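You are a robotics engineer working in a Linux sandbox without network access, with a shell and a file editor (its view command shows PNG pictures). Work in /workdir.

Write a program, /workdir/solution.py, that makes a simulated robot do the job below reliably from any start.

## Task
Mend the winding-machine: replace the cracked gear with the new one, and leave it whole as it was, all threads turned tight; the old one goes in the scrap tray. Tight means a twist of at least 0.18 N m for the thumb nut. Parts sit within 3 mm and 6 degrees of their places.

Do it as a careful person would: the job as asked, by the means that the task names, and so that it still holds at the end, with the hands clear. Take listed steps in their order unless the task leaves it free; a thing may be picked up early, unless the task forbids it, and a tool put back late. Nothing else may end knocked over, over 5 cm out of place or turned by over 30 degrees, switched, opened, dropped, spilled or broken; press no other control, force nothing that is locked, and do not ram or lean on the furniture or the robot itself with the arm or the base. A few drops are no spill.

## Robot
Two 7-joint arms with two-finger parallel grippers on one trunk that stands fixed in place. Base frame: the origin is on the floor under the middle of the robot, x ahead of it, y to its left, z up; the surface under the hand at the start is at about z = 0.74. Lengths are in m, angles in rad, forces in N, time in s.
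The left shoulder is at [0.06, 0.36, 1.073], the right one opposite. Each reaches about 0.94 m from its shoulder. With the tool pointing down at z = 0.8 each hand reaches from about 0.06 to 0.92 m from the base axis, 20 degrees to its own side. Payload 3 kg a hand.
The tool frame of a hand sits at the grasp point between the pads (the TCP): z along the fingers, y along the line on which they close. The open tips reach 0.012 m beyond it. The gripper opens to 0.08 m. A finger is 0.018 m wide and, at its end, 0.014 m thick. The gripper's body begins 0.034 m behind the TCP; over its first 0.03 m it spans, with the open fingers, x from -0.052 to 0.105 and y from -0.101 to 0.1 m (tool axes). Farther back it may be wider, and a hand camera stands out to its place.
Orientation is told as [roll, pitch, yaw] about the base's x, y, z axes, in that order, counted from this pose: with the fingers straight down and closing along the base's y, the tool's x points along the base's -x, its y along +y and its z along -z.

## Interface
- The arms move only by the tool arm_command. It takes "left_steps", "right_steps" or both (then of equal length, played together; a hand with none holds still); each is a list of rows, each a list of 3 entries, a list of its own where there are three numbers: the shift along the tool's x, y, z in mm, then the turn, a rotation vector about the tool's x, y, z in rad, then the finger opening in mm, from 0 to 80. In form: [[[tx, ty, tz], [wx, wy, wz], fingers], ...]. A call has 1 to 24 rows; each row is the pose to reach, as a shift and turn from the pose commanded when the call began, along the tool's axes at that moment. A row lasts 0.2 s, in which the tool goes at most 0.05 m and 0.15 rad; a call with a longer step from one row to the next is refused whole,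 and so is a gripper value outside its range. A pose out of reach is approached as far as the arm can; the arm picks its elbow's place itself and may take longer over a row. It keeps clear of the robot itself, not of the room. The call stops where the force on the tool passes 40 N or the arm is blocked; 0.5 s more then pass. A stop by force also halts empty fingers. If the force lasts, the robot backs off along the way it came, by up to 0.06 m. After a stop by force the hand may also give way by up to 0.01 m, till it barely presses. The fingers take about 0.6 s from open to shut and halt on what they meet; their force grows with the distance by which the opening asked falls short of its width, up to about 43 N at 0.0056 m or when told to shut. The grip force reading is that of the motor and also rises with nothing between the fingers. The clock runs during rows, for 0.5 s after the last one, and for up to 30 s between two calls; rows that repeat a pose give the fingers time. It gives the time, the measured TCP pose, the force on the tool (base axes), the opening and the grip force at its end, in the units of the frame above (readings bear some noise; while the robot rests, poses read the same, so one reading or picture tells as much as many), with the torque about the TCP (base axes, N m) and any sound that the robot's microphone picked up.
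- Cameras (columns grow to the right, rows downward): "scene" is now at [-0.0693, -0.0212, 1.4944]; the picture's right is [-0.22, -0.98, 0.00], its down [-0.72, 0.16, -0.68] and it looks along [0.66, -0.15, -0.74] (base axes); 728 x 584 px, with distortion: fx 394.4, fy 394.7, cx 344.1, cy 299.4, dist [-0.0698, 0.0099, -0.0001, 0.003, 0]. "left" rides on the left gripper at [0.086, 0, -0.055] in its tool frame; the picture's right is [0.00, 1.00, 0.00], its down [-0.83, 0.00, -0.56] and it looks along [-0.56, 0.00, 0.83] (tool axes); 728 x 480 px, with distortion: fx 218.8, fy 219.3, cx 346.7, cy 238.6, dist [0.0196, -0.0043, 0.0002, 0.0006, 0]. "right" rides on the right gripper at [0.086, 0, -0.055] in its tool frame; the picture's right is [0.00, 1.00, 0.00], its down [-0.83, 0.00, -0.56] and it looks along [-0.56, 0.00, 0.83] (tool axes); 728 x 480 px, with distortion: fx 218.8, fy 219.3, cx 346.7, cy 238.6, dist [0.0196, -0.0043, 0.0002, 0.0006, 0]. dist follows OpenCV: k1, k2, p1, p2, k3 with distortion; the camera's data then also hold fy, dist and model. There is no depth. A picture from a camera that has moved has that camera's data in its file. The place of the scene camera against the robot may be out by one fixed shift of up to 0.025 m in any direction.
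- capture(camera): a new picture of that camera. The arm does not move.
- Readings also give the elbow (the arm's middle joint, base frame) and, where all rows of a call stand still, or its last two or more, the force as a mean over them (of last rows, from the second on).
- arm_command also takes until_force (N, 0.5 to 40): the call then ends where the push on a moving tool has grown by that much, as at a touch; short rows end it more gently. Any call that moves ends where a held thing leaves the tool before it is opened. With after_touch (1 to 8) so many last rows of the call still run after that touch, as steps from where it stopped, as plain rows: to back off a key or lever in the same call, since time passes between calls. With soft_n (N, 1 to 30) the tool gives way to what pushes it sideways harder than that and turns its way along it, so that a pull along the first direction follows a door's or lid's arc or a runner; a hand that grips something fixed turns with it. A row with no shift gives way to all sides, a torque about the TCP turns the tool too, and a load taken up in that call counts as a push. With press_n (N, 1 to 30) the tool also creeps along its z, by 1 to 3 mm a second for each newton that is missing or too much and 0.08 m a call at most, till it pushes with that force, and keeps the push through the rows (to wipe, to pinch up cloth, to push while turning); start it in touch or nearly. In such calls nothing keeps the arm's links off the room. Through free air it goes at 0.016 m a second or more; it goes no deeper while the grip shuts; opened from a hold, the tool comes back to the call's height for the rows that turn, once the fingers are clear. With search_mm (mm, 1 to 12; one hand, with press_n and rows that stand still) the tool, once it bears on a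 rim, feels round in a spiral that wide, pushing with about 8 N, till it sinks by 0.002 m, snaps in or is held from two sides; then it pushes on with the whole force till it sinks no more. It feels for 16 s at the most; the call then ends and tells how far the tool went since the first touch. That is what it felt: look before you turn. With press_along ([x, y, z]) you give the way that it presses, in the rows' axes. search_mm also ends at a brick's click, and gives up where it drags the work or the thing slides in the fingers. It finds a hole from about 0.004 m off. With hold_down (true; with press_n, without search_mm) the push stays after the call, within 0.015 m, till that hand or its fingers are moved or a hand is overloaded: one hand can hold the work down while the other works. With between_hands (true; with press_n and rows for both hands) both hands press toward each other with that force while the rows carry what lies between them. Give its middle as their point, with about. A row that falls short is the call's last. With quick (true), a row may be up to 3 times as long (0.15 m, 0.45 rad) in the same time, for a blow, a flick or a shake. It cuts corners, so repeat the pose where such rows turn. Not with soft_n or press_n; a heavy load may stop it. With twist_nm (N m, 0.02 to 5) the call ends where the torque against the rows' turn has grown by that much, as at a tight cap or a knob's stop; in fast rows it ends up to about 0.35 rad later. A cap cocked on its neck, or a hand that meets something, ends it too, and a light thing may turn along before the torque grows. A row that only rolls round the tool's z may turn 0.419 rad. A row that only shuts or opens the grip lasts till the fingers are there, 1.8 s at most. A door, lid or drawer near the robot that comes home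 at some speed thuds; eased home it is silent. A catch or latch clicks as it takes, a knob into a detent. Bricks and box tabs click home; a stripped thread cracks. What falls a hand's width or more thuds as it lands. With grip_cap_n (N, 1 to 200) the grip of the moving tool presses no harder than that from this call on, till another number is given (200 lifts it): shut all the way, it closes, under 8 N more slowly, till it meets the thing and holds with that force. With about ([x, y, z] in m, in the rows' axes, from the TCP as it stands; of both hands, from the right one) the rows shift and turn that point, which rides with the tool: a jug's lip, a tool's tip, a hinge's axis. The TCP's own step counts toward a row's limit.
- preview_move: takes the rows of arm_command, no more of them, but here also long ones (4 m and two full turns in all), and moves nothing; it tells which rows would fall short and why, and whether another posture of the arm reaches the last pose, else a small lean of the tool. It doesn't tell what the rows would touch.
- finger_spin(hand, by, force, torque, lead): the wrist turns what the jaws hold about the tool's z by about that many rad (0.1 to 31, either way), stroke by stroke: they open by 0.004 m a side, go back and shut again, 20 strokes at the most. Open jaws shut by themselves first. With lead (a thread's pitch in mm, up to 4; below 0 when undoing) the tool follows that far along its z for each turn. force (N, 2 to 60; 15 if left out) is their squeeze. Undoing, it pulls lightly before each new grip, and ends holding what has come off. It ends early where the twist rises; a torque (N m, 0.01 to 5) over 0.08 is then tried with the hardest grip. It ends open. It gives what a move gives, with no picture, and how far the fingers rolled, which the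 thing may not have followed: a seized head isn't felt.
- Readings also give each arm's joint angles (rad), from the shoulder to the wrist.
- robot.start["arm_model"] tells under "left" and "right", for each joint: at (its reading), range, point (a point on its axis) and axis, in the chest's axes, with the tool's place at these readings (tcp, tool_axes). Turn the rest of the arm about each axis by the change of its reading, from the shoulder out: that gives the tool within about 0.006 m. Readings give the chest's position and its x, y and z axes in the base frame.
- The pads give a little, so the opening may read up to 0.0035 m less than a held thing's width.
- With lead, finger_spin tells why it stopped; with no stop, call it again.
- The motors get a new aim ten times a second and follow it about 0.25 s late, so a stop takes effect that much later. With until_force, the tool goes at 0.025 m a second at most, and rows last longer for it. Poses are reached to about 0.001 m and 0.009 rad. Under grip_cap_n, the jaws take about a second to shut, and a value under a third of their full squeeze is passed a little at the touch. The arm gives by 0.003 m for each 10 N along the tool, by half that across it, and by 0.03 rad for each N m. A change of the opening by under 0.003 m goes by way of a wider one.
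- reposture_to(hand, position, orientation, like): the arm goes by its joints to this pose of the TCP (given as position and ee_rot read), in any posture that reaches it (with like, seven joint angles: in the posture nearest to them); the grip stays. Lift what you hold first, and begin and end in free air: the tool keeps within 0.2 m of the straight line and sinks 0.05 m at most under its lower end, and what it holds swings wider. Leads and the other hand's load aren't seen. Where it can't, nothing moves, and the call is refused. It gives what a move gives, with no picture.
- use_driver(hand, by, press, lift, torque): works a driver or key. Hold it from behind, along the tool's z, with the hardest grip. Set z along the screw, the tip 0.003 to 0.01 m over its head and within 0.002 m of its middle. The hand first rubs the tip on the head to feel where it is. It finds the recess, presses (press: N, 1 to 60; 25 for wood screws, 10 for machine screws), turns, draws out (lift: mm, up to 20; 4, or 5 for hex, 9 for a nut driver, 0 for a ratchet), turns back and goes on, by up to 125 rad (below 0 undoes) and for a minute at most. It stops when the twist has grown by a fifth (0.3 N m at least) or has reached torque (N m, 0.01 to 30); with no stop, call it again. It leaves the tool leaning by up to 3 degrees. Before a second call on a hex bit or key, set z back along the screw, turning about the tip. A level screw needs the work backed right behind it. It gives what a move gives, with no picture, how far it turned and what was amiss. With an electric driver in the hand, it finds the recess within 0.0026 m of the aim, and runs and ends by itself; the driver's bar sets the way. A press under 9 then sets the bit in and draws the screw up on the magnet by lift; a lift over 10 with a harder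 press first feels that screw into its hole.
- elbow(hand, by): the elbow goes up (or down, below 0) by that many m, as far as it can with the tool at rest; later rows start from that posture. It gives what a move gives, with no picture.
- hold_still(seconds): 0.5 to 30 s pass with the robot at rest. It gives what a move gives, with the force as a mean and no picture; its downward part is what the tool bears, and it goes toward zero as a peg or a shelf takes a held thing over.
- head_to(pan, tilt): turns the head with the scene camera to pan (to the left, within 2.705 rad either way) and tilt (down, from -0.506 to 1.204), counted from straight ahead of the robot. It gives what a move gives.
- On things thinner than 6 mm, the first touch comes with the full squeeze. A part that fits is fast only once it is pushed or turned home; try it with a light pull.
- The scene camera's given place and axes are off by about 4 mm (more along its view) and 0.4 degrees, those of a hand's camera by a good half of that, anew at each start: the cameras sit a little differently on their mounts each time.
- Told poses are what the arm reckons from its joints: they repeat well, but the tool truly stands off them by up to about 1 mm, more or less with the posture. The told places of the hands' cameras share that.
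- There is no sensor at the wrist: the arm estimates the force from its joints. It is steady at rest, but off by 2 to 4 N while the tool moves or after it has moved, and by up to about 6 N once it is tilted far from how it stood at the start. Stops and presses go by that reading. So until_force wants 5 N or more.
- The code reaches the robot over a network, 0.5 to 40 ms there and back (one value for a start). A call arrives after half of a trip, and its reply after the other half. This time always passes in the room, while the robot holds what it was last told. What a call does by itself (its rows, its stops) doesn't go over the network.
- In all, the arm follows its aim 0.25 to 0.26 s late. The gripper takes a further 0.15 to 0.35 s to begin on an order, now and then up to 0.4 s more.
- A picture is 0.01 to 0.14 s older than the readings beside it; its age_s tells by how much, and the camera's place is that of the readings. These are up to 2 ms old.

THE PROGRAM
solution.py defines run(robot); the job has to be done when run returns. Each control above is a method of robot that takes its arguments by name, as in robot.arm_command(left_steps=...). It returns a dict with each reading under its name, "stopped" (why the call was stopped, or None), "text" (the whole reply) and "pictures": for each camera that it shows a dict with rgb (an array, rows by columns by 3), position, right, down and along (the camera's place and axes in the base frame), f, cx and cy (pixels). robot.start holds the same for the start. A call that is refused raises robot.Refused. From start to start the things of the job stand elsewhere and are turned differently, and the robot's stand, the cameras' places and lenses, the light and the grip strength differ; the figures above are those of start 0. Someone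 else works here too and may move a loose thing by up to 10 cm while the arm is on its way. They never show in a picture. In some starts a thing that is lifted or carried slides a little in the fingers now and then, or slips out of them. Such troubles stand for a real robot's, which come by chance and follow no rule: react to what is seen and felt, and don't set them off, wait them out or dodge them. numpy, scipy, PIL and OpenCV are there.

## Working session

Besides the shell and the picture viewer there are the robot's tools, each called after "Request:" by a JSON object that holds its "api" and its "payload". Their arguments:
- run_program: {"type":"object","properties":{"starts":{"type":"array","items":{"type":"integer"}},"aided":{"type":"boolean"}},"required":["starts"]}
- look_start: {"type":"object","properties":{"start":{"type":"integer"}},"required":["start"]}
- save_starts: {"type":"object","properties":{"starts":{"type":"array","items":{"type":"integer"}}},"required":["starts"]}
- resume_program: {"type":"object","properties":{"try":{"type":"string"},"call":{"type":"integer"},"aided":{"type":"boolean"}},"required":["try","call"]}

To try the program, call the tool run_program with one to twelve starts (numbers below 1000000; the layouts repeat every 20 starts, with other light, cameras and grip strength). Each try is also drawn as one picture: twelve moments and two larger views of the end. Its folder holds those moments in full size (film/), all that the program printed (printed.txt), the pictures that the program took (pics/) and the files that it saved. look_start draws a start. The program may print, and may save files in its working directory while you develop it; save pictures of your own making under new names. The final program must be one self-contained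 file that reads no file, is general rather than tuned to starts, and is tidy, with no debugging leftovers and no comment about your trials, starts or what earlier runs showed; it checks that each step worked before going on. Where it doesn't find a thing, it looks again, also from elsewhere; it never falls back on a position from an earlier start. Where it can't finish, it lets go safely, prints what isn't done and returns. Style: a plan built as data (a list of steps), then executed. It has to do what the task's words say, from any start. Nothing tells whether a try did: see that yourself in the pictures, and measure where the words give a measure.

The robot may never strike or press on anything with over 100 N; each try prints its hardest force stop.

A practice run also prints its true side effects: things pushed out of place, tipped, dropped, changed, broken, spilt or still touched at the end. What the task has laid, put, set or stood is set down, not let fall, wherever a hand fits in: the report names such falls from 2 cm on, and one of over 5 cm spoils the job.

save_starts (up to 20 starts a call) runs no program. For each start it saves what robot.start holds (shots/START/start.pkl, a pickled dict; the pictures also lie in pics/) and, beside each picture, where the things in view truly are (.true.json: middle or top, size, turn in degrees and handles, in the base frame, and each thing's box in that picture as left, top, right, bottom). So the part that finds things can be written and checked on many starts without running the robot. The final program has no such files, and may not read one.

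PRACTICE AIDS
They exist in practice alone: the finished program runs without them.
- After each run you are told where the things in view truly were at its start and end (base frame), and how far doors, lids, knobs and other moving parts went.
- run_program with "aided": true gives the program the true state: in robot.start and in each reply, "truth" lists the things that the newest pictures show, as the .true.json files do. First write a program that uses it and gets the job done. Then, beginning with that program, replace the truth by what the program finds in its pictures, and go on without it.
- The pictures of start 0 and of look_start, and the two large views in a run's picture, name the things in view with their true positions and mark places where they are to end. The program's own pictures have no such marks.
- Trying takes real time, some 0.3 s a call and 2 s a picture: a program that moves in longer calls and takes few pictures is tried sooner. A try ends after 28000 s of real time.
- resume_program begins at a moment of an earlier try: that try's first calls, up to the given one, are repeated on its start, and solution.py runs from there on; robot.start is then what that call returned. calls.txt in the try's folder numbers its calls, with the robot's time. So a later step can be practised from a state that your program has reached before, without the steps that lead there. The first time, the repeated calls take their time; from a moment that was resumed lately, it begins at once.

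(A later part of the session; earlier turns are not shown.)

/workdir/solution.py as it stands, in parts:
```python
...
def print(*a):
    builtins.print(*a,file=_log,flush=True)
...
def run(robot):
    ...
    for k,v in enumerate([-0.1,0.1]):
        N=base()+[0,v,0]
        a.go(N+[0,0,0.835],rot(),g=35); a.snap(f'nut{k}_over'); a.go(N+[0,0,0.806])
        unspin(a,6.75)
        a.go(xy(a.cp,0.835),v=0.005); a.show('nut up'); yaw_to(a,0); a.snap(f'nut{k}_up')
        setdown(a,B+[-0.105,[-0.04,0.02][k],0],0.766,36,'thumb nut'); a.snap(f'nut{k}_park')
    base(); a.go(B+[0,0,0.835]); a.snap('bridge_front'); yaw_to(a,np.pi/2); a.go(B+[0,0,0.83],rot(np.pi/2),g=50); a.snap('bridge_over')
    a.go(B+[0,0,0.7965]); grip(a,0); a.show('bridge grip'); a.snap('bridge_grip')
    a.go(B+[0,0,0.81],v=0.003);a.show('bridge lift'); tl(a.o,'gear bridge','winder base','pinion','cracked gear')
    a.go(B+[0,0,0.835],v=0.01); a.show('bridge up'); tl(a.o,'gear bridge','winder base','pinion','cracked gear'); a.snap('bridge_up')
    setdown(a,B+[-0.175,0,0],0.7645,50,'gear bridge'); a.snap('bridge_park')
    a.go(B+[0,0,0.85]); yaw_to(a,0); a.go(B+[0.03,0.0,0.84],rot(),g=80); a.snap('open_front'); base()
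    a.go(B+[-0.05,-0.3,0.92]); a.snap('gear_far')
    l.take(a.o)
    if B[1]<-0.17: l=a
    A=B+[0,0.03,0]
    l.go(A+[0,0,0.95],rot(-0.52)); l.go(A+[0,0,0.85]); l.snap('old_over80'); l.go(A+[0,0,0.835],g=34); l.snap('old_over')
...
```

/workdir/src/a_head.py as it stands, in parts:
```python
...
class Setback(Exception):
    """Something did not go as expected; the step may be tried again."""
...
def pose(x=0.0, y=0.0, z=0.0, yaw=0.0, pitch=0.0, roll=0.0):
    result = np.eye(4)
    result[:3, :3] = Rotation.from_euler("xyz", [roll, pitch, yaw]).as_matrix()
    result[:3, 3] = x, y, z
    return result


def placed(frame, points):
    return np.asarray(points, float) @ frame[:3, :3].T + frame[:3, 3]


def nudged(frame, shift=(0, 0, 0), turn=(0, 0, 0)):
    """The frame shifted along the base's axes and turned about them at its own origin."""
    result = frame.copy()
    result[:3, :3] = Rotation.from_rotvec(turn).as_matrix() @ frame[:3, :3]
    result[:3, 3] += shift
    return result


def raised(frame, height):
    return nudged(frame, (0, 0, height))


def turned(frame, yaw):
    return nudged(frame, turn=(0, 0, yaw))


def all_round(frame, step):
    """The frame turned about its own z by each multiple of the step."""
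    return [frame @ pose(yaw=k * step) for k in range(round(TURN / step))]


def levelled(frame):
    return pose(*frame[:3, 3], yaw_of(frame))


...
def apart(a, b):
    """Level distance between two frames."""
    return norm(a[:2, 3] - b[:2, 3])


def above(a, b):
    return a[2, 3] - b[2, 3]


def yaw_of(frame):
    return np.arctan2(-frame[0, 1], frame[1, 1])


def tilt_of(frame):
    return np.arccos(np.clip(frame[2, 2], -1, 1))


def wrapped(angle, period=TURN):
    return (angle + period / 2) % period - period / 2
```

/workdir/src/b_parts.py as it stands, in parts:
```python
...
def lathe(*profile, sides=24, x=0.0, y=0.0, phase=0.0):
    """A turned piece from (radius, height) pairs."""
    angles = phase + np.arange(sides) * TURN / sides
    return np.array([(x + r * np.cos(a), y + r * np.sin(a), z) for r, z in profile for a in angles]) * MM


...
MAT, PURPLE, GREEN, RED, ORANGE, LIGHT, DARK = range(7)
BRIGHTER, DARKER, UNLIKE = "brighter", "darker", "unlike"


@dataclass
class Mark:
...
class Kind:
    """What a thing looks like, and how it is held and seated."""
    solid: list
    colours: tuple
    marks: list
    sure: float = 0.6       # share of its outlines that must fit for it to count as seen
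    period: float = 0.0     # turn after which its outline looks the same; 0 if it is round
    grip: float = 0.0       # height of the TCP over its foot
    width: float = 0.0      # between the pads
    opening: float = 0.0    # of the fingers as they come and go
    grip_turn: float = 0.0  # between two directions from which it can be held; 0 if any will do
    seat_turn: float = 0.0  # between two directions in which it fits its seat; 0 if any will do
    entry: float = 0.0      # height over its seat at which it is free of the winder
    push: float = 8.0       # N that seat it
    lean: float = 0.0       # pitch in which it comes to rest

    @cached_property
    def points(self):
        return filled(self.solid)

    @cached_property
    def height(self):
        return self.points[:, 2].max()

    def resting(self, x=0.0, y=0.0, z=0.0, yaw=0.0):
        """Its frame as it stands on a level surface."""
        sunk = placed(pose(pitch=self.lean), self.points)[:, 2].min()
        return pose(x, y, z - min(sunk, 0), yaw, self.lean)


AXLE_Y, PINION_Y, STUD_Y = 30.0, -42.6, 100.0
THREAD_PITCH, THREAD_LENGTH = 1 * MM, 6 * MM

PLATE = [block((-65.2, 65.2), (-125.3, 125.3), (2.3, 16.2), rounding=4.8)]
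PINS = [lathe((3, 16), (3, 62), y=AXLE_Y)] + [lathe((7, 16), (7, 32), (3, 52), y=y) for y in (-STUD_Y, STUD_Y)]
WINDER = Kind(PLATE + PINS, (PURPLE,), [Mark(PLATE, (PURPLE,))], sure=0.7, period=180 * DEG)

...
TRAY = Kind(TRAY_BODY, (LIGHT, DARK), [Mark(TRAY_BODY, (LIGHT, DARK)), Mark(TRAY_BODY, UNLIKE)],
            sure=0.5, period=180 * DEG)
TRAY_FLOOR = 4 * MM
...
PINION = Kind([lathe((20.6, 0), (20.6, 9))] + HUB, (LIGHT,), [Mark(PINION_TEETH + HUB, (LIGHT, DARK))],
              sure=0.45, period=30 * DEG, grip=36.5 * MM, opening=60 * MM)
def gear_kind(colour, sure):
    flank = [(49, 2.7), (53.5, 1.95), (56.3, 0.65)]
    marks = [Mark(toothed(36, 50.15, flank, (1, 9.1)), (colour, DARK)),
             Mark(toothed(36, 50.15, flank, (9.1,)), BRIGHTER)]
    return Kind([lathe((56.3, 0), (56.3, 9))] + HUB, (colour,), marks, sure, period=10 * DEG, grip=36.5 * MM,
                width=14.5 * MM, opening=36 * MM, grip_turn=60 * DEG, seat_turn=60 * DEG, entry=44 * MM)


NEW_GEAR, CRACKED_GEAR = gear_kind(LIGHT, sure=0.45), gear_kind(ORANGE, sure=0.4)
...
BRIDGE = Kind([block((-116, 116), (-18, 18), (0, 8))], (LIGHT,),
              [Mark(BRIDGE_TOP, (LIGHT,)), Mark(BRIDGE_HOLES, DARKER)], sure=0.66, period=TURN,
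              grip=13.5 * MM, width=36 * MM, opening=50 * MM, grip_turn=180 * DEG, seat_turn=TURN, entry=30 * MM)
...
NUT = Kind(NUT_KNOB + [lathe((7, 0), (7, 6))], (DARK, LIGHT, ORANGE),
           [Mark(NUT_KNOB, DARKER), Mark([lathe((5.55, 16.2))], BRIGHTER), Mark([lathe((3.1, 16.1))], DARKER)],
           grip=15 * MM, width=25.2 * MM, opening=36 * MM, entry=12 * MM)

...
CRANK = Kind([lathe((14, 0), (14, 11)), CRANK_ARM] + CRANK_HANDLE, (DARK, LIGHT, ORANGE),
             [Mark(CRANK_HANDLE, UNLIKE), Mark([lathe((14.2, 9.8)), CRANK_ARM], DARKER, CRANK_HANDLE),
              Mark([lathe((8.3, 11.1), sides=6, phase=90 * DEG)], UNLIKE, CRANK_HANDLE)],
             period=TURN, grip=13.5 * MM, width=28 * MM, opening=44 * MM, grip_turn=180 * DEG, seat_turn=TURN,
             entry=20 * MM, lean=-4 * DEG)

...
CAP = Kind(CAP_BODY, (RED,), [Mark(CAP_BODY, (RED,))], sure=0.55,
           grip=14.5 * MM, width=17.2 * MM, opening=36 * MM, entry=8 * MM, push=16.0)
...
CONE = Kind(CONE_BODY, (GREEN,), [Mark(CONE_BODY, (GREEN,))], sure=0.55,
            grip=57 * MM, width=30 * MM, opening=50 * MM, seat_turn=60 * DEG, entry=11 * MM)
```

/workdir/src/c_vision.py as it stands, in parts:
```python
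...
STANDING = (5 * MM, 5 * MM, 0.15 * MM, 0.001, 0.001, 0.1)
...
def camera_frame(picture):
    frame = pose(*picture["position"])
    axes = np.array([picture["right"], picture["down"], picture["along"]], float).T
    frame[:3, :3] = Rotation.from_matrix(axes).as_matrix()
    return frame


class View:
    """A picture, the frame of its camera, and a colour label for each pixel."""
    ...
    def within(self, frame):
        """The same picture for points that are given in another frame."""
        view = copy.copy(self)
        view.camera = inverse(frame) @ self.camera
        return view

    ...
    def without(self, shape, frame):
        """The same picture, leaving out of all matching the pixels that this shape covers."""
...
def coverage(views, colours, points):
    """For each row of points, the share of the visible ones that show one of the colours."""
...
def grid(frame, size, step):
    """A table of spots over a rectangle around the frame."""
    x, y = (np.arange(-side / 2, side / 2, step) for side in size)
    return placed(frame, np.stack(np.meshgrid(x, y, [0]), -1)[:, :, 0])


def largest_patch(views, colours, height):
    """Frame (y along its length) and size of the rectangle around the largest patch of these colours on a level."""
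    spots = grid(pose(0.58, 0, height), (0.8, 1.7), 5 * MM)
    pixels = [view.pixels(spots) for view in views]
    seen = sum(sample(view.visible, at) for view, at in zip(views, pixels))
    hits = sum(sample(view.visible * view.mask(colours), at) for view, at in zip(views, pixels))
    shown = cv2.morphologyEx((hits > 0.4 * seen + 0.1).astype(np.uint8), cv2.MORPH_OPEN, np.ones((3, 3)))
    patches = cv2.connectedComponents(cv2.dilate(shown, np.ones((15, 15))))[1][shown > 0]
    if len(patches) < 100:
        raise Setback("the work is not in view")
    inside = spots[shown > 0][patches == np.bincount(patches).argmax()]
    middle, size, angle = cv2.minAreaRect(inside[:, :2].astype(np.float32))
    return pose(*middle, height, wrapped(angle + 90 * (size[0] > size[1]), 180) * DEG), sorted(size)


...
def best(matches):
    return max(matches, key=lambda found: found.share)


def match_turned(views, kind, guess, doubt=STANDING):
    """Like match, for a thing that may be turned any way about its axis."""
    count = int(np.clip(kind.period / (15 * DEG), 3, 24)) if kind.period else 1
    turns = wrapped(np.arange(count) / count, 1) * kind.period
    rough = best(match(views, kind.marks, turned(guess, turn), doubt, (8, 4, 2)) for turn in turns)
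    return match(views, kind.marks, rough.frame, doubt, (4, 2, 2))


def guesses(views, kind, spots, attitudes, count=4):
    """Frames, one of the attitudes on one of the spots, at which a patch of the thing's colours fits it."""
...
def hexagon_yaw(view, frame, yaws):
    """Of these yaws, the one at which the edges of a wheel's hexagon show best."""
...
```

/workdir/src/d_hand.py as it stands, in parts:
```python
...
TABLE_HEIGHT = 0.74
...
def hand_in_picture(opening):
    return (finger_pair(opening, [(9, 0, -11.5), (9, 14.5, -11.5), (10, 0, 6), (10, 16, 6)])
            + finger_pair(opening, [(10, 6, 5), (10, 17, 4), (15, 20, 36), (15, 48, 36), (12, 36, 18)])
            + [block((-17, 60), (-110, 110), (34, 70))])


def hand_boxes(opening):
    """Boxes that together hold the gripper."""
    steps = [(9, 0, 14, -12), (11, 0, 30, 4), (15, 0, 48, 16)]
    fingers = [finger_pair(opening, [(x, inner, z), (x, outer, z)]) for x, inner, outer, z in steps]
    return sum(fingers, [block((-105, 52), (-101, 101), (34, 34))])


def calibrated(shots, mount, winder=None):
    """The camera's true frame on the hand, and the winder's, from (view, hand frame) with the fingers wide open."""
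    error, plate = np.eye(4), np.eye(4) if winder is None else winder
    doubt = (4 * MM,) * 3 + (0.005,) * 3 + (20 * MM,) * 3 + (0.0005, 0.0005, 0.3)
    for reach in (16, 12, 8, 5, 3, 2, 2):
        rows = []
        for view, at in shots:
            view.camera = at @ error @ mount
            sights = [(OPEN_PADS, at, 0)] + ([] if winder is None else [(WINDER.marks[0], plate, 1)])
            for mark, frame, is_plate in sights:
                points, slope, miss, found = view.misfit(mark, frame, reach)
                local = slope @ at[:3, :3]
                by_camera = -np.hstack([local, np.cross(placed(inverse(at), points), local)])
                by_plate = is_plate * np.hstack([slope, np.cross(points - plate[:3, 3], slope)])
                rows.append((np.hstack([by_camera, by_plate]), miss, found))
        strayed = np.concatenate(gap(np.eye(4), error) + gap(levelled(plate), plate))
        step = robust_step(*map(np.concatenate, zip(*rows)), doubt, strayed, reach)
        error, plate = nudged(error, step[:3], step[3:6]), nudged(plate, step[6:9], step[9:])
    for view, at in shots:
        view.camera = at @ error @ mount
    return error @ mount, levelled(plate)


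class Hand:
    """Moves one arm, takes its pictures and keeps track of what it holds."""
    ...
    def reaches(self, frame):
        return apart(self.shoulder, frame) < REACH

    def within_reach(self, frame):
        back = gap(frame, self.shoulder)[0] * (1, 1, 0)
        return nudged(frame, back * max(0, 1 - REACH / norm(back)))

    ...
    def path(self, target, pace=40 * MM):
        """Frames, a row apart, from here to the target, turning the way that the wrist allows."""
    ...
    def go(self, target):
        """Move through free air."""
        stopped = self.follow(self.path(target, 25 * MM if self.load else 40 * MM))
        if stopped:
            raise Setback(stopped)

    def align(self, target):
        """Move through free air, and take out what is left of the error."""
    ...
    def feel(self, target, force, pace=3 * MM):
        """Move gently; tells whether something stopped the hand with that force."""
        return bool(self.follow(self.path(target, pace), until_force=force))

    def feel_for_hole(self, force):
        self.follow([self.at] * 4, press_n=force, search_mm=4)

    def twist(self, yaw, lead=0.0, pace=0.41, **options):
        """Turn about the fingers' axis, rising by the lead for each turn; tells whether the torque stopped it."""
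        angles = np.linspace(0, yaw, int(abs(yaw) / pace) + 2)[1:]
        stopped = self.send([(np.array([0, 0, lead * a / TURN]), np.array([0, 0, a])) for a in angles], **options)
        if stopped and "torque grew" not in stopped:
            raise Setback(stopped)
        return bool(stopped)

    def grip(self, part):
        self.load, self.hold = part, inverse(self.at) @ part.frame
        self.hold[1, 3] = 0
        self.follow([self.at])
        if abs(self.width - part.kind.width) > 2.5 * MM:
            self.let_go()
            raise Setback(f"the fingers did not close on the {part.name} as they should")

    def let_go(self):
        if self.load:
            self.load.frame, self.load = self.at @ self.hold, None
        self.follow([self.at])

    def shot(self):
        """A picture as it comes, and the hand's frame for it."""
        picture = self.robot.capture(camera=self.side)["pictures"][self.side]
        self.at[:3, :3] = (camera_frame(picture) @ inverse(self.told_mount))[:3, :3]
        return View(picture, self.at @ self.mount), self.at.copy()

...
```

```bash
cd /workdir; cat > src/e_bench.py <<'E'
# ---------------------------------------------------------------- the bench

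CLEARANCE = 10 * MM  # kept from all things on the way
# Places of the hand (ahead, left, up, yaw) from which to see a spot on the mat and what is around it.
LOOKOUTS = [(0.045, 0, 0.15, 0), (-0.06, 0, 0.2, 0), (0, 0, 0.18, 90 * DEG), (0, 0, 0.18, 180 * DEG),
            (-0.04, 0.15, 0.22, 0), (-0.04, -0.15, 0.22, 0)]


@dataclass(eq=False)
class Thing:
    name: str
    kind: Kind
    seat: np.ndarray = None   # its frame on the winder
    berth: tuple = (0, 0)     # where it waits on the mat, in mm ahead and left of the winder
    frame: np.ndarray = None  # where it last rested


def on_winder(y, z, yaw=0.0):
    return pose(0, y * MM, z * MM, yaw)


class Bench:
    """Knows where the things are, looks for them, and leads the hands between them."""

    def __init__(self, robot):
        self.robot = robot
        self.left, self.right = Hand(robot, "left"), Hand(robot, "right")
        self.hand = self.right
        self.things = {thing.name: thing for thing in (
            Thing("winder", WINDER),
            Thing("scrap tray", TRAY),
            Thing("pinion", PINION, on_winder(PINION_Y, 18)),
            Thing("cracked gear", CRACKED_GEAR, on_winder(AXLE_Y, 18), (0, 192)),
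            Thing("new gear", NEW_GEAR, on_winder(AXLE_Y, 18), (0, -220)),
            Thing("bridge", BRIDGE, on_winder(0, 32, 90 * DEG), (-172, 0)),
            Thing("first nut", NUT, on_winder(-STUD_Y, 40), (-100, -40)),
            Thing("second nut", NUT, on_winder(STUD_Y, 40), (-100, 85)),
            Thing("crank", CRANK, on_winder(AXLE_Y, 42), (-92, -115)),
            Thing("cap", CAP, on_winder(AXLE_Y, 54), (-100, 22)),
            Thing("cone", CONE, on_winder(PINION_Y, 42), (-145, 240)))}
        self.winder, self.tray = self.things["winder"], self.things["scrap tray"]
        self.mat = None  # spots all over the mat

    # ---- what is known

    def seat(self, part):
        return self.winder.frame @ part.seat

    def is_mounted(self, part):
        return part.seat is not None and apart(part.frame, self.seat(part)) < 4 * MM

    def others(self, thing=None):
        return [other for other in self.things.values()
                if other.frame is not None and other not in (thing, self.hand.load)]

    def obstacles(self, but=None):
        return np.concatenate([placed(other.frame, other.kind.points) for other in self.others(but)])

    # ---- looking

    def look(self):
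        view, load = self.hand.look(), self.hand.load
        return view.without(load.kind.solid, self.hand.at @ self.hand.hold) if load else view

    def screened(self, view, things):
        for thing in things:
            view = view.without(thing.kind.solid, thing.frame)
        return view

    def sight(self, views, thing, guess, turning=False, doubt=STANDING):
        """The best match for a thing near the guess; turning, if it may be turned any way."""
        kind = thing.kind
        views = [self.screened(view, [other for other in self.others(thing) if above(other.frame, guess) > 3 * MM])
                 for view in views]
        if not kind.period:
            return match(views, kind.marks, guess, doubt[:5] + (1e-6,))
        if turning or kind.period <= 30 * DEG:
            return match_turned(views, kind, guess, doubt)
        return match(views, kind.marks, guess, doubt)

    def spot(self, views, thing):
        """Seek a thing all over these pictures; tells whether it was found."""
        kind = thing.kind
        attitudes = [kind.resting(yaw=yaw) for yaw in np.arange(0, kind.period or DEG, 15 * DEG)]
        open_mat = [self.screened(view, self.others(thing)) for view in views]
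        matches = [self.sight(views, thing, guess) for guess in guesses(open_mat, kind, self.mat, attitudes)]
        if thing.seat is not None:
            matches.append(self.sight(views, thing, self.seat(thing) @ pose(pitch=kind.lean)))
        if matches:
            found = self.sight(views, thing, best(matches).frame)
            if found.share >= kind.sure:
                thing.frame = found.frame
                return True
        return False

    def overlook(self, frame, lookout=LOOKOUTS[0]):
        """A picture of a place, from no farther out than over the winder."""
        ahead, left, up, yaw = lookout
        x, _, z = self.winder.frame[:3, 3]
        self.travel(self.hand.within_reach(pose(min(frame[0, 3], x) + ahead, frame[1, 3] + left, z + up, yaw)))
        return self.look()

    def search(self, thing):
        """Find a thing that is not where it was."""
        last = self.winder.frame if thing.frame is None else thing.frame
        if not any(self.spot([self.overlook(last, lookout)], thing) for lookout in LOOKOUTS):
            raise Setback(f"the {thing.name} is nowhere to be seen")

    def locate(self, thing, look_at):
        """Look at a thing, following it if it has moved; returns the picture that shows it."""
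        for _ in range(5):
            view = look_at(thing)
            last, found = thing.frame, self.sight([view], thing, thing.frame)
            if found.share < thing.kind.sure:
                self.search(thing)
                continue
            thing.frame = found.frame
            if apart(last, found.frame) < 2.5 * MM:
                return view
        raise Setback(f"the {thing.name} cannot be made out")

    def from_afar(self, thing):
        return self.overlook(thing.frame)

    def from_close_by(self, part):
        self.travel(raised(self.stance(part), part.kind.height - part.kind.grip + 28 * MM), part.kind.opening)
        return self.look()

    def locate_winder(self):
        """Follow the winder, which stands loose, and move what is on it along."""
        riders = {part: inverse(self.winder.frame) @ part.frame for part in self.others() if self.is_mounted(part)}
        yaw = yaw_of(self.winder.frame)
        view = self.locate(self.winder, self.from_afar)
        self.winder.frame = min(all_round(self.winder.frame, 180 * DEG), key=lambda f: abs(wrapped(yaw_of(f) - yaw)))
        for part, place in riders.items():
            part.frame = self.winder.frame @ place
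        return view

    def glance(self):
        """Roughly where the winder stands, by the head's camera."""
        pan, tilt = self.robot.start["head pan, tilt"]
        for turn in (0, 0.5, -0.5):
            self.robot.head_to(pan=pan + turn, tilt=tilt)
            picture = self.robot.capture(camera="scene")["pictures"]["scene"]
            frame, size = largest_patch([View(picture, camera_frame(picture))], (PURPLE,), TABLE_HEIGHT + PLATE_TOP)
            if abs(size[1] - PLATE_LENGTH) < 0.1:
                return frame
        raise Setback("the winder is nowhere to be seen")

    def survey(self):
        """Find all things, and how the right hand's camera sits on its mount."""
        for hand in (self.left, self.right):
            hand.go(hand.rest)
        shots, over = [], raised(self.glance(), 0.175)
        for yaw in (0, -70, 90, 180):
            self.hand.go(pose(*over[:3, 3], yaw * DEG))
            shots.append(self.hand.shot())
        plate, _ = largest_patch([view for view, _ in shots], (PURPLE,), TABLE_HEIGHT + PLATE_TOP)
        self.hand.mount, winder = calibrated(shots, self.hand.told_mount, raised(plate, -PLATE_TOP))
        views = [view.without(hand_in_picture(self.hand.width), at) for view, at in shots]
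        self.mat = grid(*largest_patch(views, (MAT,), winder[2, 3]), 4 * MM).reshape(-1, 3)
        self.take_stock(views, winder)
        for thing in (self.things["new gear"], self.tray):
            if not self.spot(views, thing):
                self.search(thing)

    def take_stock(self, views, winder):
        """Note which way the winder faces, and how its crank and wheels are turned."""
        cone, crank, old, new, pinion = map(self.things.get, ("cone", "crank", "cracked gear", "new gear", "pinion"))
        ways = all_round(winder, 180 * DEG)
        green = coverage(views, CONE.colours, np.array([placed(way @ cone.seat, CONE.points) for way in ways]))
        if green.max() < 0.7:
            raise Setback("the winder cannot be made out")
        self.winder.frame = ways[green.argmax()]
        for part in self.things.values():
            if part.seat is not None and part is not new:
                part.frame = self.seat(part) @ pose(pitch=part.kind.lean)
        for part in (crank, old):
            part.frame = self.sight(views, part, part.frame, turning=True).frame
        crank_yaw, teeth_yaw = (yaw_of(inverse(self.winder.frame) @ part.frame) for part in (crank, old))
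        yaw = crank_yaw - CRANK_PHASE + wrapped(teeth_yaw - crank_yaw + CRANK_PHASE, old.kind.period)
        for part, turn in ((old, yaw), (new, yaw), (crank, yaw + CRANK_PHASE), (pinion, PINION_PHASE + RATIO * yaw)):
            part.seat = pose(*part.seat[:3, 3], turn)
        old.frame, pinion.frame = self.seat(old), self.seat(pinion)

    # ---- moving

    def use(self, hand):
        """Work on with this hand, the other one out of the way."""
        if hand is not self.hand:
            self.withdraw()
            self.hand = hand

    def withdraw(self):
        self.hand.go(raised(self.hand.at, above(self.hand.rest, self.hand.at) / 2))
        self.hand.go(self.hand.rest)

    def travel(self, target, opening=None):
        """Rise, cross and sink to the target, no higher than what stands in the way asks for."""
        hand, obstacles = self.hand, self.obstacles()
        boxes = hand_boxes(hand.width) + hand_boxes(opening or hand.width)
        if hand.load:
            boxes.append(placed(hand.hold, hand.load.kind.points))
        route = [hand.at] + hand.path(target, 10 * MM)
        height = max(lowest(frame, boxes, obstacles, CLEARANCE) for frame in route) + CLEARANCE
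        if height > hand.at[2, 3] + 2 * MM:
            hand.go(raised(hand.at, height - hand.at[2, 3]))
        hand.opening = opening or hand.opening
        if height > target[2, 3] + 2 * MM:
            hand.go(raised(target, height - target[2, 3]))
        hand.go(target)

    def easiest(self, stances, part):
        """Of these frames of the hand, the least turned one in which it has room around the part; or None."""
        boxes, obstacles = hand_boxes(part.kind.opening), self.obstacles(but=part)
        for stance in sorted(stances, key=lambda frame: abs(wrapped(yaw_of(frame) - 6 * DEG))):
            if lowest(stance, boxes, obstacles, 2 * MM) < stance[2, 3]:
                return stance
        return None

    def stance(self, part):
        """The frame of the hand in which to grip a part."""
        stance = self.easiest(all_round(raised(levelled(part.frame), part.kind.grip), part.kind.grip_turn), part)
        if stance is None:
            raise Setback(f"there is no room to grip the {part.name}")
        return stance

    def berth(self, part, views=()):
        """The frame of the hand in which to set its load down: on free mat, as near its berth as can be."""
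        x, y, _ = self.winder.frame[:3, 3]
        kind, nearby = part.kind, cKDTree(self.obstacles()[:, :2])
        attitude = kind.resting(yaw=yaw_of(self.seat(part)))
        foot = placed(attitude, kind.points[kind.points[:, 2] < 8 * MM]) * (1, 1, 0)
        around = np.concatenate([foot[::3] + shift for shift in lathe((10, 0), sides=4)])
        for spot in self.mat[np.argsort(norm(self.mat[:, :2] - (x, y) - np.multiply(part.berth, MM), axis=1))][:4000:3]:
            if nearby.query((foot + spot)[:, :2])[0].min() < 7 * MM:
                continue
            if views and coverage(views, NOT_MAT, (around + spot)[None])[0] > 0.1:
                continue
            places = all_round(nudged(attitude, spot), kind.seat_turn)
            stance = self.easiest([place @ inverse(self.hand.hold) for place in places], part)
            if stance is not None and self.hand.reaches(stance):
                return stance
        raise Setback(f"there is no room for the {part.name}")


E
cat > src/f_job.py <<'E'
# ---------------------------------------------------------------- the job

TRIES = 6
TIGHT = 0.3          # N m; well over what the task asks for
STROKE = 4.55        # rad that the wrist turns a nut in one go
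SLID = (3 * MM, 0.3 * MM, 3 * MM, 0.01, 0.03, 0.03)


class Job(Bench):
    """The steps of the plan. Each starts from what it sees, so it can be tried again."""

    def take_hold(self, part):
        hand = self.hand
        view = self.locate(part, self.from_close_by)
        if part.kind in (NEW_GEAR, CRACKED_GEAR) and not self.is_mounted(part):
            yaws = yaw_of(part.frame) + np.arange(6) * part.kind.period
            part.frame = pose(*part.frame[:3, 3], hexagon_yaw(view, part.frame, yaws))
        stance = self.stance(part)
        hand.align(raised(stance, above(hand.at, stance)))
        if hand.feel(stance, 12, pace=5 * MM):
            raise Setback(f"the fingers met something on their way to the {part.name}")
        hand.align(stance)
        hand.grip(part)

    def lift(self):
        """Draw the load straight up, off the mat or until it is free of its seat."""
        hand, part = self.hand, self.hand.load
        frame, rise = hand.at @ hand.hold, 6 * MM
        if apart(frame, self.seat(part)) < 10 * MM:
            rise = max(rise, above(self.seat(part), frame) + part.kind.entry + CLEARANCE)
        if hand.feel(raised(hand.at, rise), 18, pace=4 * MM):
            raise Setback(f"the {part.name} does not come free")

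    def set_down(self, stance):
        hand, part = self.hand, self.hand.load
        self.travel(raised(stance, CLEARANCE + 2 * MM))
        if not hand.feel(raised(stance, -8 * MM), 6, pace=2.5 * MM):
            raise Setback(f"nothing bears the {part.name}")
        rest = stance @ hand.hold
        hand.let_go()
        part.frame = rest
        self.clear_off(part)

    def clear_off(self, part):
        self.hand.go(raised(self.hand.at, part.kind.height - part.kind.grip + 28 * MM))

    def put_aside(self):
        part = self.hand.load
        self.travel(raised(self.berth(part), 30 * MM))
        self.set_down(self.berth(part, [self.screened(self.look(), self.others())]))

    def take_off(self, part):
        self.locate_winder()
        self.take_hold(part)
        if part.kind is NUT and self.is_mounted(part):
            self.undo_thread(part)
        self.lift()
        self.put_aside()
        self.locate(part, self.from_close_by)

    def scrap(self, part):
        tray = self.tray
        if not self.right.reaches(tray.frame):
            if not self.left.reaches(part.frame):
                self.use(self.right)
                self.take_off(part)
            self.use(self.left)
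            self.travel(raised(levelled(tray.frame), 0.15), 80 * MM)
            self.left.mount, _ = calibrated([self.left.shot()], self.left.told_mount)
        self.locate(tray, self.from_afar)
        self.take_hold(part)
        self.lift()
        places = all_round(raised(tray.frame, TRAY_FLOOR), 15 * DEG)
        self.set_down(self.easiest([place @ inverse(self.hand.hold) for place in places], part))
        view = self.locate(tray, self.from_afar)
        found = self.sight([view], part, part.frame)
        if found.share < part.kind.sure or apart(found.frame, tray.frame) > 20 * MM:
            raise Setback(f"the {part.name} does not lie in the tray")
        self.use(self.right)

    def check_hold(self):
        """Make sure that the load has not slid in the fingers."""
        hand, part = self.hand, self.hand.load
        found = match([hand.look().within(hand.at)], part.kind.marks, hand.hold, SLID, (12, 8, 5, 3, 2, 2))
        if norm(gap(hand.hold, found.frame)[0]) > 3.5 * MM:
            raise Setback(f"the {part.name} has slid in the fingers")

    def insert(self, part, turn=0.0):
        """Bring the load onto its seat, turned by so much; where it catches, feel for the way in."""
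        hand, kind = self.hand, part.kind
        places = all_round(turned(self.seat(part), turn), kind.seat_turn)
        home = self.easiest([place @ inverse(hand.hold) for place in places], part)
        self.travel(raised(home, kind.entry + CLEARANCE))
        self.check_hold()
        height = kind.entry + 4 * MM
        for probe in kind.probes:
            aim = turned(home, probe * DEG)
            hand.align(raised(aim, height))
            hand.feel(raised(aim, -8 * MM), kind.push, pace=2 * MM)
            if above(hand.at, home) > kind.proud:
                hand.go(raised(hand.at, 2 * MM))
                hand.feel_for_hole(kind.push + 2)
            if above(hand.at, home) <= kind.proud:
                return turn + probe * DEG
            height = above(hand.at, home) + 3 * MM
            hand.go(raised(hand.at, 3 * MM))
        raise Setback(f"the {part.name} does not go onto its seat")

    def confirm(self, part, view):
        """Make sure by a picture that the part sits in its place."""
        seat = self.seat(part)
        yaw = yaw_of(seat if part.kind.period else part.frame)
        found = self.sight([view], part, pose(*seat[:3, 3], yaw, part.kind.lean))
        if found.share < part.kind.sure or apart(found.frame, seat) > 2.5 * MM:
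            raise Setback(f"the {part.name} is not seen in its place")
        part.frame = found.frame

    def fit(self, part, mate=None):
        """Put a part on; it is turned to engage its mate, and then back to how it stood."""
        view, turn = self.locate_winder(), 0.0
        if mate:
            found = self.sight([view], mate, self.seat(mate))
            turn = wrapped(yaw_of(found.frame) - yaw_of(self.seat(mate)), mate.kind.period)
            turn /= RATIO if mate.kind is PINION else 1
        self.take_hold(part)
        if not (part.kind is NUT and self.is_mounted(part)):
            self.lift()
            turn = self.insert(part, turn)
        if part.kind is NUT:
            self.tighten(part)
        elif mate and abs(turn) > DEG:
            self.hand.twist(-turn, pace=0.05)
        self.hand.let_go()
        self.clear_off(part)
        self.confirm(part, self.locate_winder())

    def regrip(self, nut, stroke):
        """Take the nut anew, with room in the wrist for this stroke."""
        hand = self.hand
        hand.let_go()
        hand.twist(hand.yaw_room.mean() - stroke / 2)
        hand.grip(nut)

    def undo_thread(self, nut):
        hand = self.hand
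        for stroke in range(1, 16):
            self.regrip(nut, STROKE)
            hand.twist(STROKE, THREAD_PITCH)
            if stroke * STROKE / TURN * THREAD_PITCH > THREAD_LENGTH:
                low = hand.at
                if not hand.feel(raised(low, 6 * MM), 9, pace=2 * MM):
                    return
                hand.go(low)
        raise Setback(f"the {nut.name} does not come off")

    def tighten(self, nut):
        """Run the nut down, then turn on slowly until a fresh grip finds it tight at once."""
        hand, run = self.hand, 0.0
        home = raised(self.seat(nut), nut.kind.grip)
        for _ in range(14):
            self.regrip(nut, -STROKE)
            if hand.twist(-STROKE, THREAD_PITCH * (above(hand.at, home) > MM), twist_nm=TIGHT / 2):
                break
        for _ in range(8):
            self.regrip(nut, -1.1)
            before = yaw_of(hand.at)
            if hand.twist(-1.1, pace=0.05, twist_nm=TIGHT) and wrapped(before - yaw_of(hand.at)) < 0.12:
                return
        raise Setback(f"the {nut.name} does not come tight")

    def inspect(self, *parts):
        view = self.locate_winder()
        for part in parts:
            self.confirm(part, view)

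    def recover(self):
        """Put down what the hand holds, and free the hand."""
        hand = self.hand
        try:
            if hand.load:
                self.lift()
                self.put_aside()
        except (Setback, self.robot.Refused):
            if hand.load:
                hand.feel(raised(hand.at, -0.15), 6)
        hand.let_go()
        hand.go(raised(hand.at, 30 * MM))


PLAN = [
    (Job.survey,),
    (Job.take_off, "cone"),
    (Job.take_off, "cap"),
    (Job.take_off, "crank"),
    (Job.take_off, "first nut"),
    (Job.take_off, "second nut"),
    (Job.take_off, "bridge"),
    (Job.scrap, "cracked gear"),
    (Job.fit, "new gear", "pinion"),
    (Job.fit, "bridge"),
    (Job.fit, "first nut"),
    (Job.fit, "second nut"),
    (Job.fit, "crank", "new gear"),
    (Job.fit, "cap"),
    (Job.fit, "cone"),
    (Job.inspect, "new gear", "bridge", "first nut", "second nut", "crank", "cap", "cone"),
    (Job.withdraw,),
]


def describe(step):
    return " ".join([step[0].__name__.replace("_", " "), *step[1:2]])


def attempt(job, step):
    """Carry out one step, trying again after a setback; tells whether it was done."""
    action, *names = step
    for _ in range(TRIES):
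        try:
            action(job, *map(job.things.get, names))
            return True
        except (Setback, job.robot.Refused) as trouble:
            print(f"{describe(step)}: {trouble}")
        try:
            job.recover()
        except (Setback, job.robot.Refused) as trouble:
            print(f"freeing the hand: {trouble}")
    return False


def run(robot):
    job = Job(robot)
    for done, step in enumerate(PLAN):
        if not attempt(job, step):
            print("Not done:", ", ".join(map(describe, PLAN[done:])))
            attempt(job, PLAN[-1])
            return
    print("The winder is mended.")
E
python - <<'E'
s=open('src/b_parts.py').read()
s=s.replace('''    grip_turn: float = 0.0  # between two directions from which it can be held; 0 if any will do
    seat_turn: float = 0.0  # between two directions in which it fits its seat; 0 if any will do
''','''    grip_turn: float = ANY  # between two directions from which it can be held
    seat_turn: float = ANY  # between two directions in which it fits its seat
''').replace('''    lean: float = 0.0 ''','''    proud: float = 2.5 * MM  # height over its seat that may be left after that push
    probes: tuple = (0, 0)  # turns, in degrees, at which it is offered to its seat
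    lean: float = 0.0 ''').replace('''"unlike"
''','''"unlike"
ANY = 15 * DEG  # between the directions that are tried where any would do
HEX_PROBES = (0, 5, -5, 10, -10, 15, -15, 20, -20, 25, -25, 30)
''').replace('''THREAD_PITCH, THREAD_LENGTH = 1 * MM, 6 * MM
''','''THREAD_PITCH, THREAD_LENGTH = 1 * MM, 6 * MM
PLATE_TOP, PLATE_LENGTH = 16 * MM, 250 * MM
# Turns of the pinion for one of the gear, and how pinion and crank stand when the gear's yaw is 0.
RATIO, PINION_PHASE, CRANK_PHASE = -3, 15 * DEG, -30 * DEG
''').replace("entry=44 * MM)","entry=44 * MM,\n                probes=(0, 2.5, -2.5, 5))").replace("opening=36 * MM, entry=12 * MM)","opening=36 * MM, entry=12 * MM, proud=8 * MM)").replace("entry=20 * MM, lean","entry=20 * MM, probes=HEX_PROBES, lean").replace("entry=11 * MM)","entry=11 * MM, probes=HEX_PROBES)")
open('src/b_parts.py','w').write(s)
s=open('src/c_vision.py').read()
s=s.replace('''    if len(patches) < 100:
        raise Setback("the work is not in view")
''','''    if not len(patches):
        return pose(z=height), [0, 0]
''')
open('src/c_vision.py','w').write(s)
s=open('src/d_hand.py').read()
s=s.replace('''def calibrated(''','''def lowest(frame, boxes, obstacles, margin):
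    """The least height of the frame at which these boxes in it, widened by the margin, stay over the obstacles."""
    flat = placed(inverse(levelled(frame)), obstacles)[:, :2]
    under = [np.all((flat > box.min(0)[:2] - margin) & (flat < box.max(0)[:2] + margin), 1) for box in boxes]
    return max(obstacles[these, 2].max(initial=0) - box[:, 2].min() for box, these in zip(boxes, under))


def calibrated(''')
open('src/d_hand.py','w').write(s)
E
cat > dev/log.py <<'E'


# ================= dev logging =================
import pickle, time, functools, json, traceback
np.set_printoptions(precision=1, suppress=True, linewidth=220)
_log = open('log.txt', 'w')
class _S: t = 0; truth = []; job = None; n = 0; depth = 0; reply = None
def _p(*a): print('%6.1f' % _S.t, '  ' * _S.depth, *a, file=_log, flush=True)
def _f(F):
    if F is None: return 'None'
    return '(%.1f %.1f %.1f y%.1f t%.1f)' % (*(F[:3, 3] * 1000), yaw_of(F) / DEG, tilt_of(F) / DEG)
_NAMES = {'winder': 'winder base', 'new gear': 'gear', 'bridge': 'gear bridge', 'first nut': 'thumb nut', 'second nut': 'thumb nut', 'cap': 'axle cap', 'cone': 'winding cone'}
def _true(thing, F=None):
    F = thing.frame if F is None else F
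    T = [t for t in _S.truth if t['name'] == _NAMES.get(thing.name, thing.name) and 'centre' in t]
    if not T or F is None: return ''
    t = min(T, key=lambda t: norm(np.array(t['centre']) - F[:3, 3]))
    G = pose(*t['centre'][:2], t['foot_top_z'][0], (t['yaw'] + (180 if thing.kind in (CRANK, BRIDGE) else 90)) * DEG)
    if thing.kind is CRANK: G = G @ pose(.0164, 0, .001)
    if thing.kind is CRACKED_GEAR: G = G @ pose(-.003)
    return 'ERR %s yaw %.1f tilt %s' % ((F - G)[:3, 3] * 1000, wrapped(yaw_of(F) - yaw_of(G), 60 * DEG if thing.kind not in (CRANK, BRIDGE) else TURN) / DEG, t['tilt'])
class _Robot:
    def __init__(s, r): s._r = r; s.start = r.start; s.Refused = r.Refused
    def __getattr__(s, name):
        def call(**kw):
            try: o = getattr(s._r, name)(**kw)
            except s.Refused as e: _p('REFUSED', name, e); raise
            _S.t = o.get('time_s', _S.t); _S.reply = o
            t = o.get('truth')
            if t is not None: _S.truth = t['things'] if isinstance(t, dict) else t
            if name == 'arm_command':
                h = 'left' if 'left_steps' in kw else 'right'; rows = kw[h + '_steps']
                _p('.', h[0], len(rows), np.array(rows[-1][0]), '%.2f' % rows[-1][1][2], rows[-1][2], {k: v for k, v in kw.items() if 'steps' not in k} or '', '->', np.array(o[h + '_position']) * 1000, np.array(o[h + '_ee_rot']) / DEG,
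                   'w%.1f' % (o[h + '_gripper_width'] * 1000), 'f', np.array(o[h + '_ft_force']), 'tz', o[h + '_wrist_torque'][2], 'q7', o[h + '_joint angles'][6], (o['stopped'] or '')[:110], 'HEARD %s' % o['heard'] if o.get('heard') else '')
            if name == 'capture':
                _S.n += 1; pic = dict(o['pictures'][kw['camera']]); j = _S.job
                cv2.imwrite('p%03d.png' % _S.n, pic.pop('rgb')[:, :, ::-1])
                pic.update(at=j.hand.at, mount=j.hand.mount, told=j.hand.told_mount, w=j.hand.width, truth=_S.truth, load=j.hand.load and j.hand.load.name, hold=j.hand.hold, frames={k: v.frame for k, v in j.things.items()}, seats={k: v.seat for k, v in j.things.items()}, cam=kw['camera'])
                pickle.dump(pic, open('p%03d.pkl' % _S.n, 'wb')); _p('PIC', _S.n, kw['camera'])
            return o
        return call
def _wrap(cls, name, after=None, quiet=False):
    fn = getattr(cls, name)
    @functools.wraps(fn)
    def w(self, *a, **k):
        if not quiet: _p('>', name, *[x.name for x in a if isinstance(x, Thing)])
        _S.depth += 1
        try: r = fn(self, *a, **k)
        except Setback as e:
            if not getattr(e, 'told', 0): e.told = 1; _p('SETBACK', e)
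            raise
        finally: _S.depth -= 1
        if after: after(self, r, *a, **k)
        return r
    setattr(cls, name, w)
for _n in ('survey', 'take_off', 'scrap', 'fit', 'inspect', 'withdraw', 'recover', 'search', 'put_aside', 'undo_thread', 'tighten', 'lift', 'check_hold'):
    _wrap(Job, _n)
_wrap(Job, 'sight', lambda s, r, views, thing, guess, **k: _p('SIGHT', thing.name, _f(r.frame), 'moved', gap(guess, r.frame)[0] * 1000, 'share %.2f' % r.share, _true(thing, r.frame)), True)
_wrap(Job, 'take_hold', lambda s, r, p: _p('HELD', p.name, 'w%.1f' % (s.hand.width * 1000), _f(s.hand.hold), _true(p, s.hand.at @ s.hand.hold)))
_wrap(Job, 'insert', lambda s, r, p, *a: _p('INSERTED', p.name, 'turn', r and round(r / DEG, 1), 'rel', _f(inverse(s.seat(p)) @ s.hand.at @ s.hand.hold), _true(p, s.hand.at @ s.hand.hold)))
_match = match
def match(views, marks, guess, doubt=STANDING, *a, **k):
    r = _match(views, marks, guess, doubt, *a, **k)
    if doubt is SLID:
        h = _S.job.hand; _p('INHAND', h.load.name, np.concatenate(gap(guess, r.frame)) * 1000, 'share %.2f' % r.share, _true(h.load, h.at @ h.hold))
    return r
PLAN = [(getattr(Job, s[0].__name__),) + s[1:] for s in PLAN]
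_init = Job.__init__
def _i(self, robot): _S.job = self; _init(self, robot)
Job.__init__ = _i
_run = run
def run(robot):
    try: _run(_Robot(robot))
    except Exception: _p(traceback.format_exc()); raise
    _p('END cpu %.0f' % time.process_time())
E
cat > build.sh <<'E'
#!/bin/sh
# build.sh [extra dev files]
cd /workdir; cat src/*.py "$@" > solution.py; python -c "import solution" && wc -l solution.py
E
chmod +x build.sh; ./build.sh dev/log.py; rm -f log.txt; python -m pyflakes solution.py 2>&1 | head
```

```text
1235 solution.py
python3.13: No module named pyflakes
```

```bash
cd /workdir; sed -i 's/^BRIGHTER, DARKER, UNLIKE = /NOT_MAT = (PURPLE, GREEN, RED, ORANGE, LIGHT, DARK)\n&/' src/b_parts.py; sed -i 's/(-92, -115)/(-100, -128)/' src/e_bench.py; ./build.sh dev/log.py; rm -f log.txt
```

```text
1236 solution.py
```

Request:
{"api": "run_program", "payload": {"starts": [1,3,8], "aided": true}}

```text
start 1: the program ran to its end; ended at 744 s after 546 calls; force stops 0; side effects: none; picture: runs/010_start1/film.png
truly, at the start (base frame, m): pinion middle [0.535, -0.143, 0.786], turned -75.0 degrees; gear middle [0.481, -0.346, 0.768], turned -9.0 degrees; gear bridge middle [0.535, -0.1, 0.787], turned -90.0 degrees; crank middle [0.521, -0.062, 0.813], turned 150.0 degrees; winding cone middle [0.535, -0.143, 0.834], turned -75.0 degrees; axle cap middle [0.535, -0.07, 0.811], turned -90.0 degrees; thumb nut middle [0.535, 0.0, 0.799], turned -90.0 degrees; thumb nut middle [0.535, -0.2, 0.799], turned -90.0 degrees; cracked gear middle [0.538, -0.07, 0.786], turned -90.0 degrees; scrap tray top [0.56, 0.235, 0.755], turned -90.0 degrees; scrap tray middle [0.56, 0.235, 0.761], turned -90.0 degrees; winder base middle [0.535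, -0.1, 0.782], turned -90.0 degrees; project board middle [0.495, -0.1, 0.745], turned -90.0 degrees; winder leaflet middle [0.795, -0.115, 0.873], turned -94.0 degrees
truly, at the end (base frame, m): pinion middle [0.535, -0.144, 0.786], turned -75.0 degrees; gear middle [0.535, -0.071, 0.786], turned -30.0 degrees; gear bridge middle [0.535, -0.1, 0.787], turned -90.0 degrees; crank middle [0.42, -0.22, 0.771], turned 150.0 degrees; winding cone middle [0.391, 0.14, 0.792], turned -75.0 degrees; axle cap middle [0.435, -0.077, 0.757], turned -90.0 degrees; thumb nut middle [0.435, -0.016, 0.759], turned -136.0 degrees; thumb nut middle [0.436, -0.141, 0.759], turned -124.0 degrees; cracked gear middle [0.563, 0.235, 0.772], turned -90.0 degrees; scrap tray top [0.56, 0.235, 0.755], turned -90.0 degrees; scrap tray middle [0.56, 0.235, 0.761], turned -90.0 degrees
fit bridge: the bridge is not seen in its place
fit bridge: the bridge cannot be made out
fit bridge: the bridge cannot be made out
fit bridge: the bridge cannot be made out
fit bridge: the bridge cannot be made out
fit bridge: the bridge cannot be made out
Not done: fit bridge, fit first nut, fit second nut, fit crank, fit cap, fit cone, inspect new gear, withdraw

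start 3: the program ran to its end; ended at 736 s after 548 calls; force stops 0; side effects: none; picture: runs/010_start3/film.png
truly, at the start (base frame, m): pinion middle [0.635, -0.293, 0.786], turned -75.0 degrees; gear middle [0.639, -0.571, 0.768], turned 121.0 degrees; gear bridge middle [0.635, -0.25, 0.787], turned -90.0 degrees; crank middle [0.621, -0.212, 0.813], turned 150.0 degrees; winding cone middle [0.635, -0.293, 0.834], turned -75.0 degrees; axle cap middle [0.635, -0.22, 0.811], turned -90.0 degrees; thumb nut middle [0.635, -0.15, 0.799], turned -90.0 degrees; thumb nut middle [0.635, -0.35, 0.799], turned -90.0 degrees; cracked gear middle [0.638, -0.22, 0.786], turned -90.0 degrees; scrap tray top [0.66, 0.085, 0.755], turned -90.0 degrees; project board middle [0.595, -0.25, 0.745], turned -90.0 degrees; winder base middle [0.635, -0.25, 0.782], turned -90.0 degrees; scrap tray middle [0.66, 0.085, 0.761], turned -90.0 degrees
truly, at the end (base frame, m): pinion middle [0.635, -0.292, 0.786], turned -75.0 degrees; gear middle [0.635, -0.219, 0.786], turned 89.0 degrees; gear bridge middle [0.635, -0.248, 0.787], turned -90.0 degrees; crank middle [0.621, -0.211, 0.813], turned 148.0 degrees; winding cone middle [0.636, -0.292, 0.834], turned -75.0 degrees; axle cap middle [0.635, -0.219, 0.811], turned -90.0 degrees; thumb nut middle [0.635, -0.149, 0.799], turned -143.0 degrees; thumb nut middle [0.635, -0.349, 0.799], turned -122.0 degrees; cracked gear middle [0.664, 0.086, 0.772], turned -90.0 degrees; scrap tray top [0.66, 0.085, 0.755], turned -90.0 degrees; project board middle [0.595, -0.25, 0.745], turned -90.0 degrees; winder base middle [0.635, -0.249, 0.782], turned -90.0 degrees
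fit new gear: the new gear has slid in the fingers
inspect new gear: the bridge is not seen in its place
The winder is mended.

start 8: the program ran to its end; ended at 751 s after 530 calls; force stops 1, the hardest at 52 N; side effects: cone winder base was pushed out of place; picture: runs/010_start8/film.png
truly, at the start (base frame, m): pinion middle [0.635, -0.243, 0.786], turned -75.0 degrees; gear middle [0.688, -0.467, 0.768], turned -79.0 degrees; gear bridge middle [0.635, -0.2, 0.787], turned -90.0 degrees; crank middle [0.621, -0.162, 0.813], turned 150.0 degrees; winding cone middle [0.635, -0.243, 0.834], turned -75.0 degrees; axle cap middle [0.635, -0.17, 0.811], turned -90.0 degrees; thumb nut middle [0.635, -0.1, 0.799], turned -90.0 degrees; thumb nut middle [0.635, -0.3, 0.799], turned -90.0 degrees; cracked gear middle [0.638, -0.17, 0.786], turned -90.0 degrees; scrap tray top [0.66, 0.135, 0.755], turned -90.0 degrees; scrap tray middle [0.66, 0.135, 0.761], turned -90.0 degrees; project board middle [0.595, -0.2, 0.745], turned -90.0 degrees; winder base middle [0.635, -0.2, 0.782], turned -90.0 degrees
truly, at the end (base frame, m): pinion middle [0.656, -0.046, 0.786], turned -114.0 degrees; gear middle [0.701, 0.011, 0.786], turned -128.0 degrees; gear bridge middle [0.681, -0.013, 0.787], turned -129.0 degrees; crank middle [0.52, -0.321, 0.771], turned 149.0 degrees; winding cone middle [0.491, 0.039, 0.792], turned -76.0 degrees; axle cap middle [0.534, -0.177, 0.757], turned -90.0 degrees; thumb nut middle [0.525, -0.105, 0.759], turned -107.0 degrees; thumb nut middle [0.619, -0.091, 0.799], turned -169.0 degrees; cracked gear middle [0.668, 0.186, 0.772], turned -76.0 degrees; scrap tray top [0.669, 0.194, 0.755], turned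 -76.0 degrees; project board middle [0.595, -0.2, 0.745], turned -90.0 degrees
scrap cracked gear: the fingers did not close on the cracked gear as they should
fit first nut: the first nut does not come tight
fit first nut: the winder is nowhere to be seen
fit first nut: the winder is nowhere to be seen
fit first nut: the first nut is not seen in its place
fit first nut: there is no room to grip the first nut
fit first nut: there is no room to grip the first nut
Not done: fit first nut, fit second nut, fit crank, fit cap, fit cone, inspect new gear, withdraw
```

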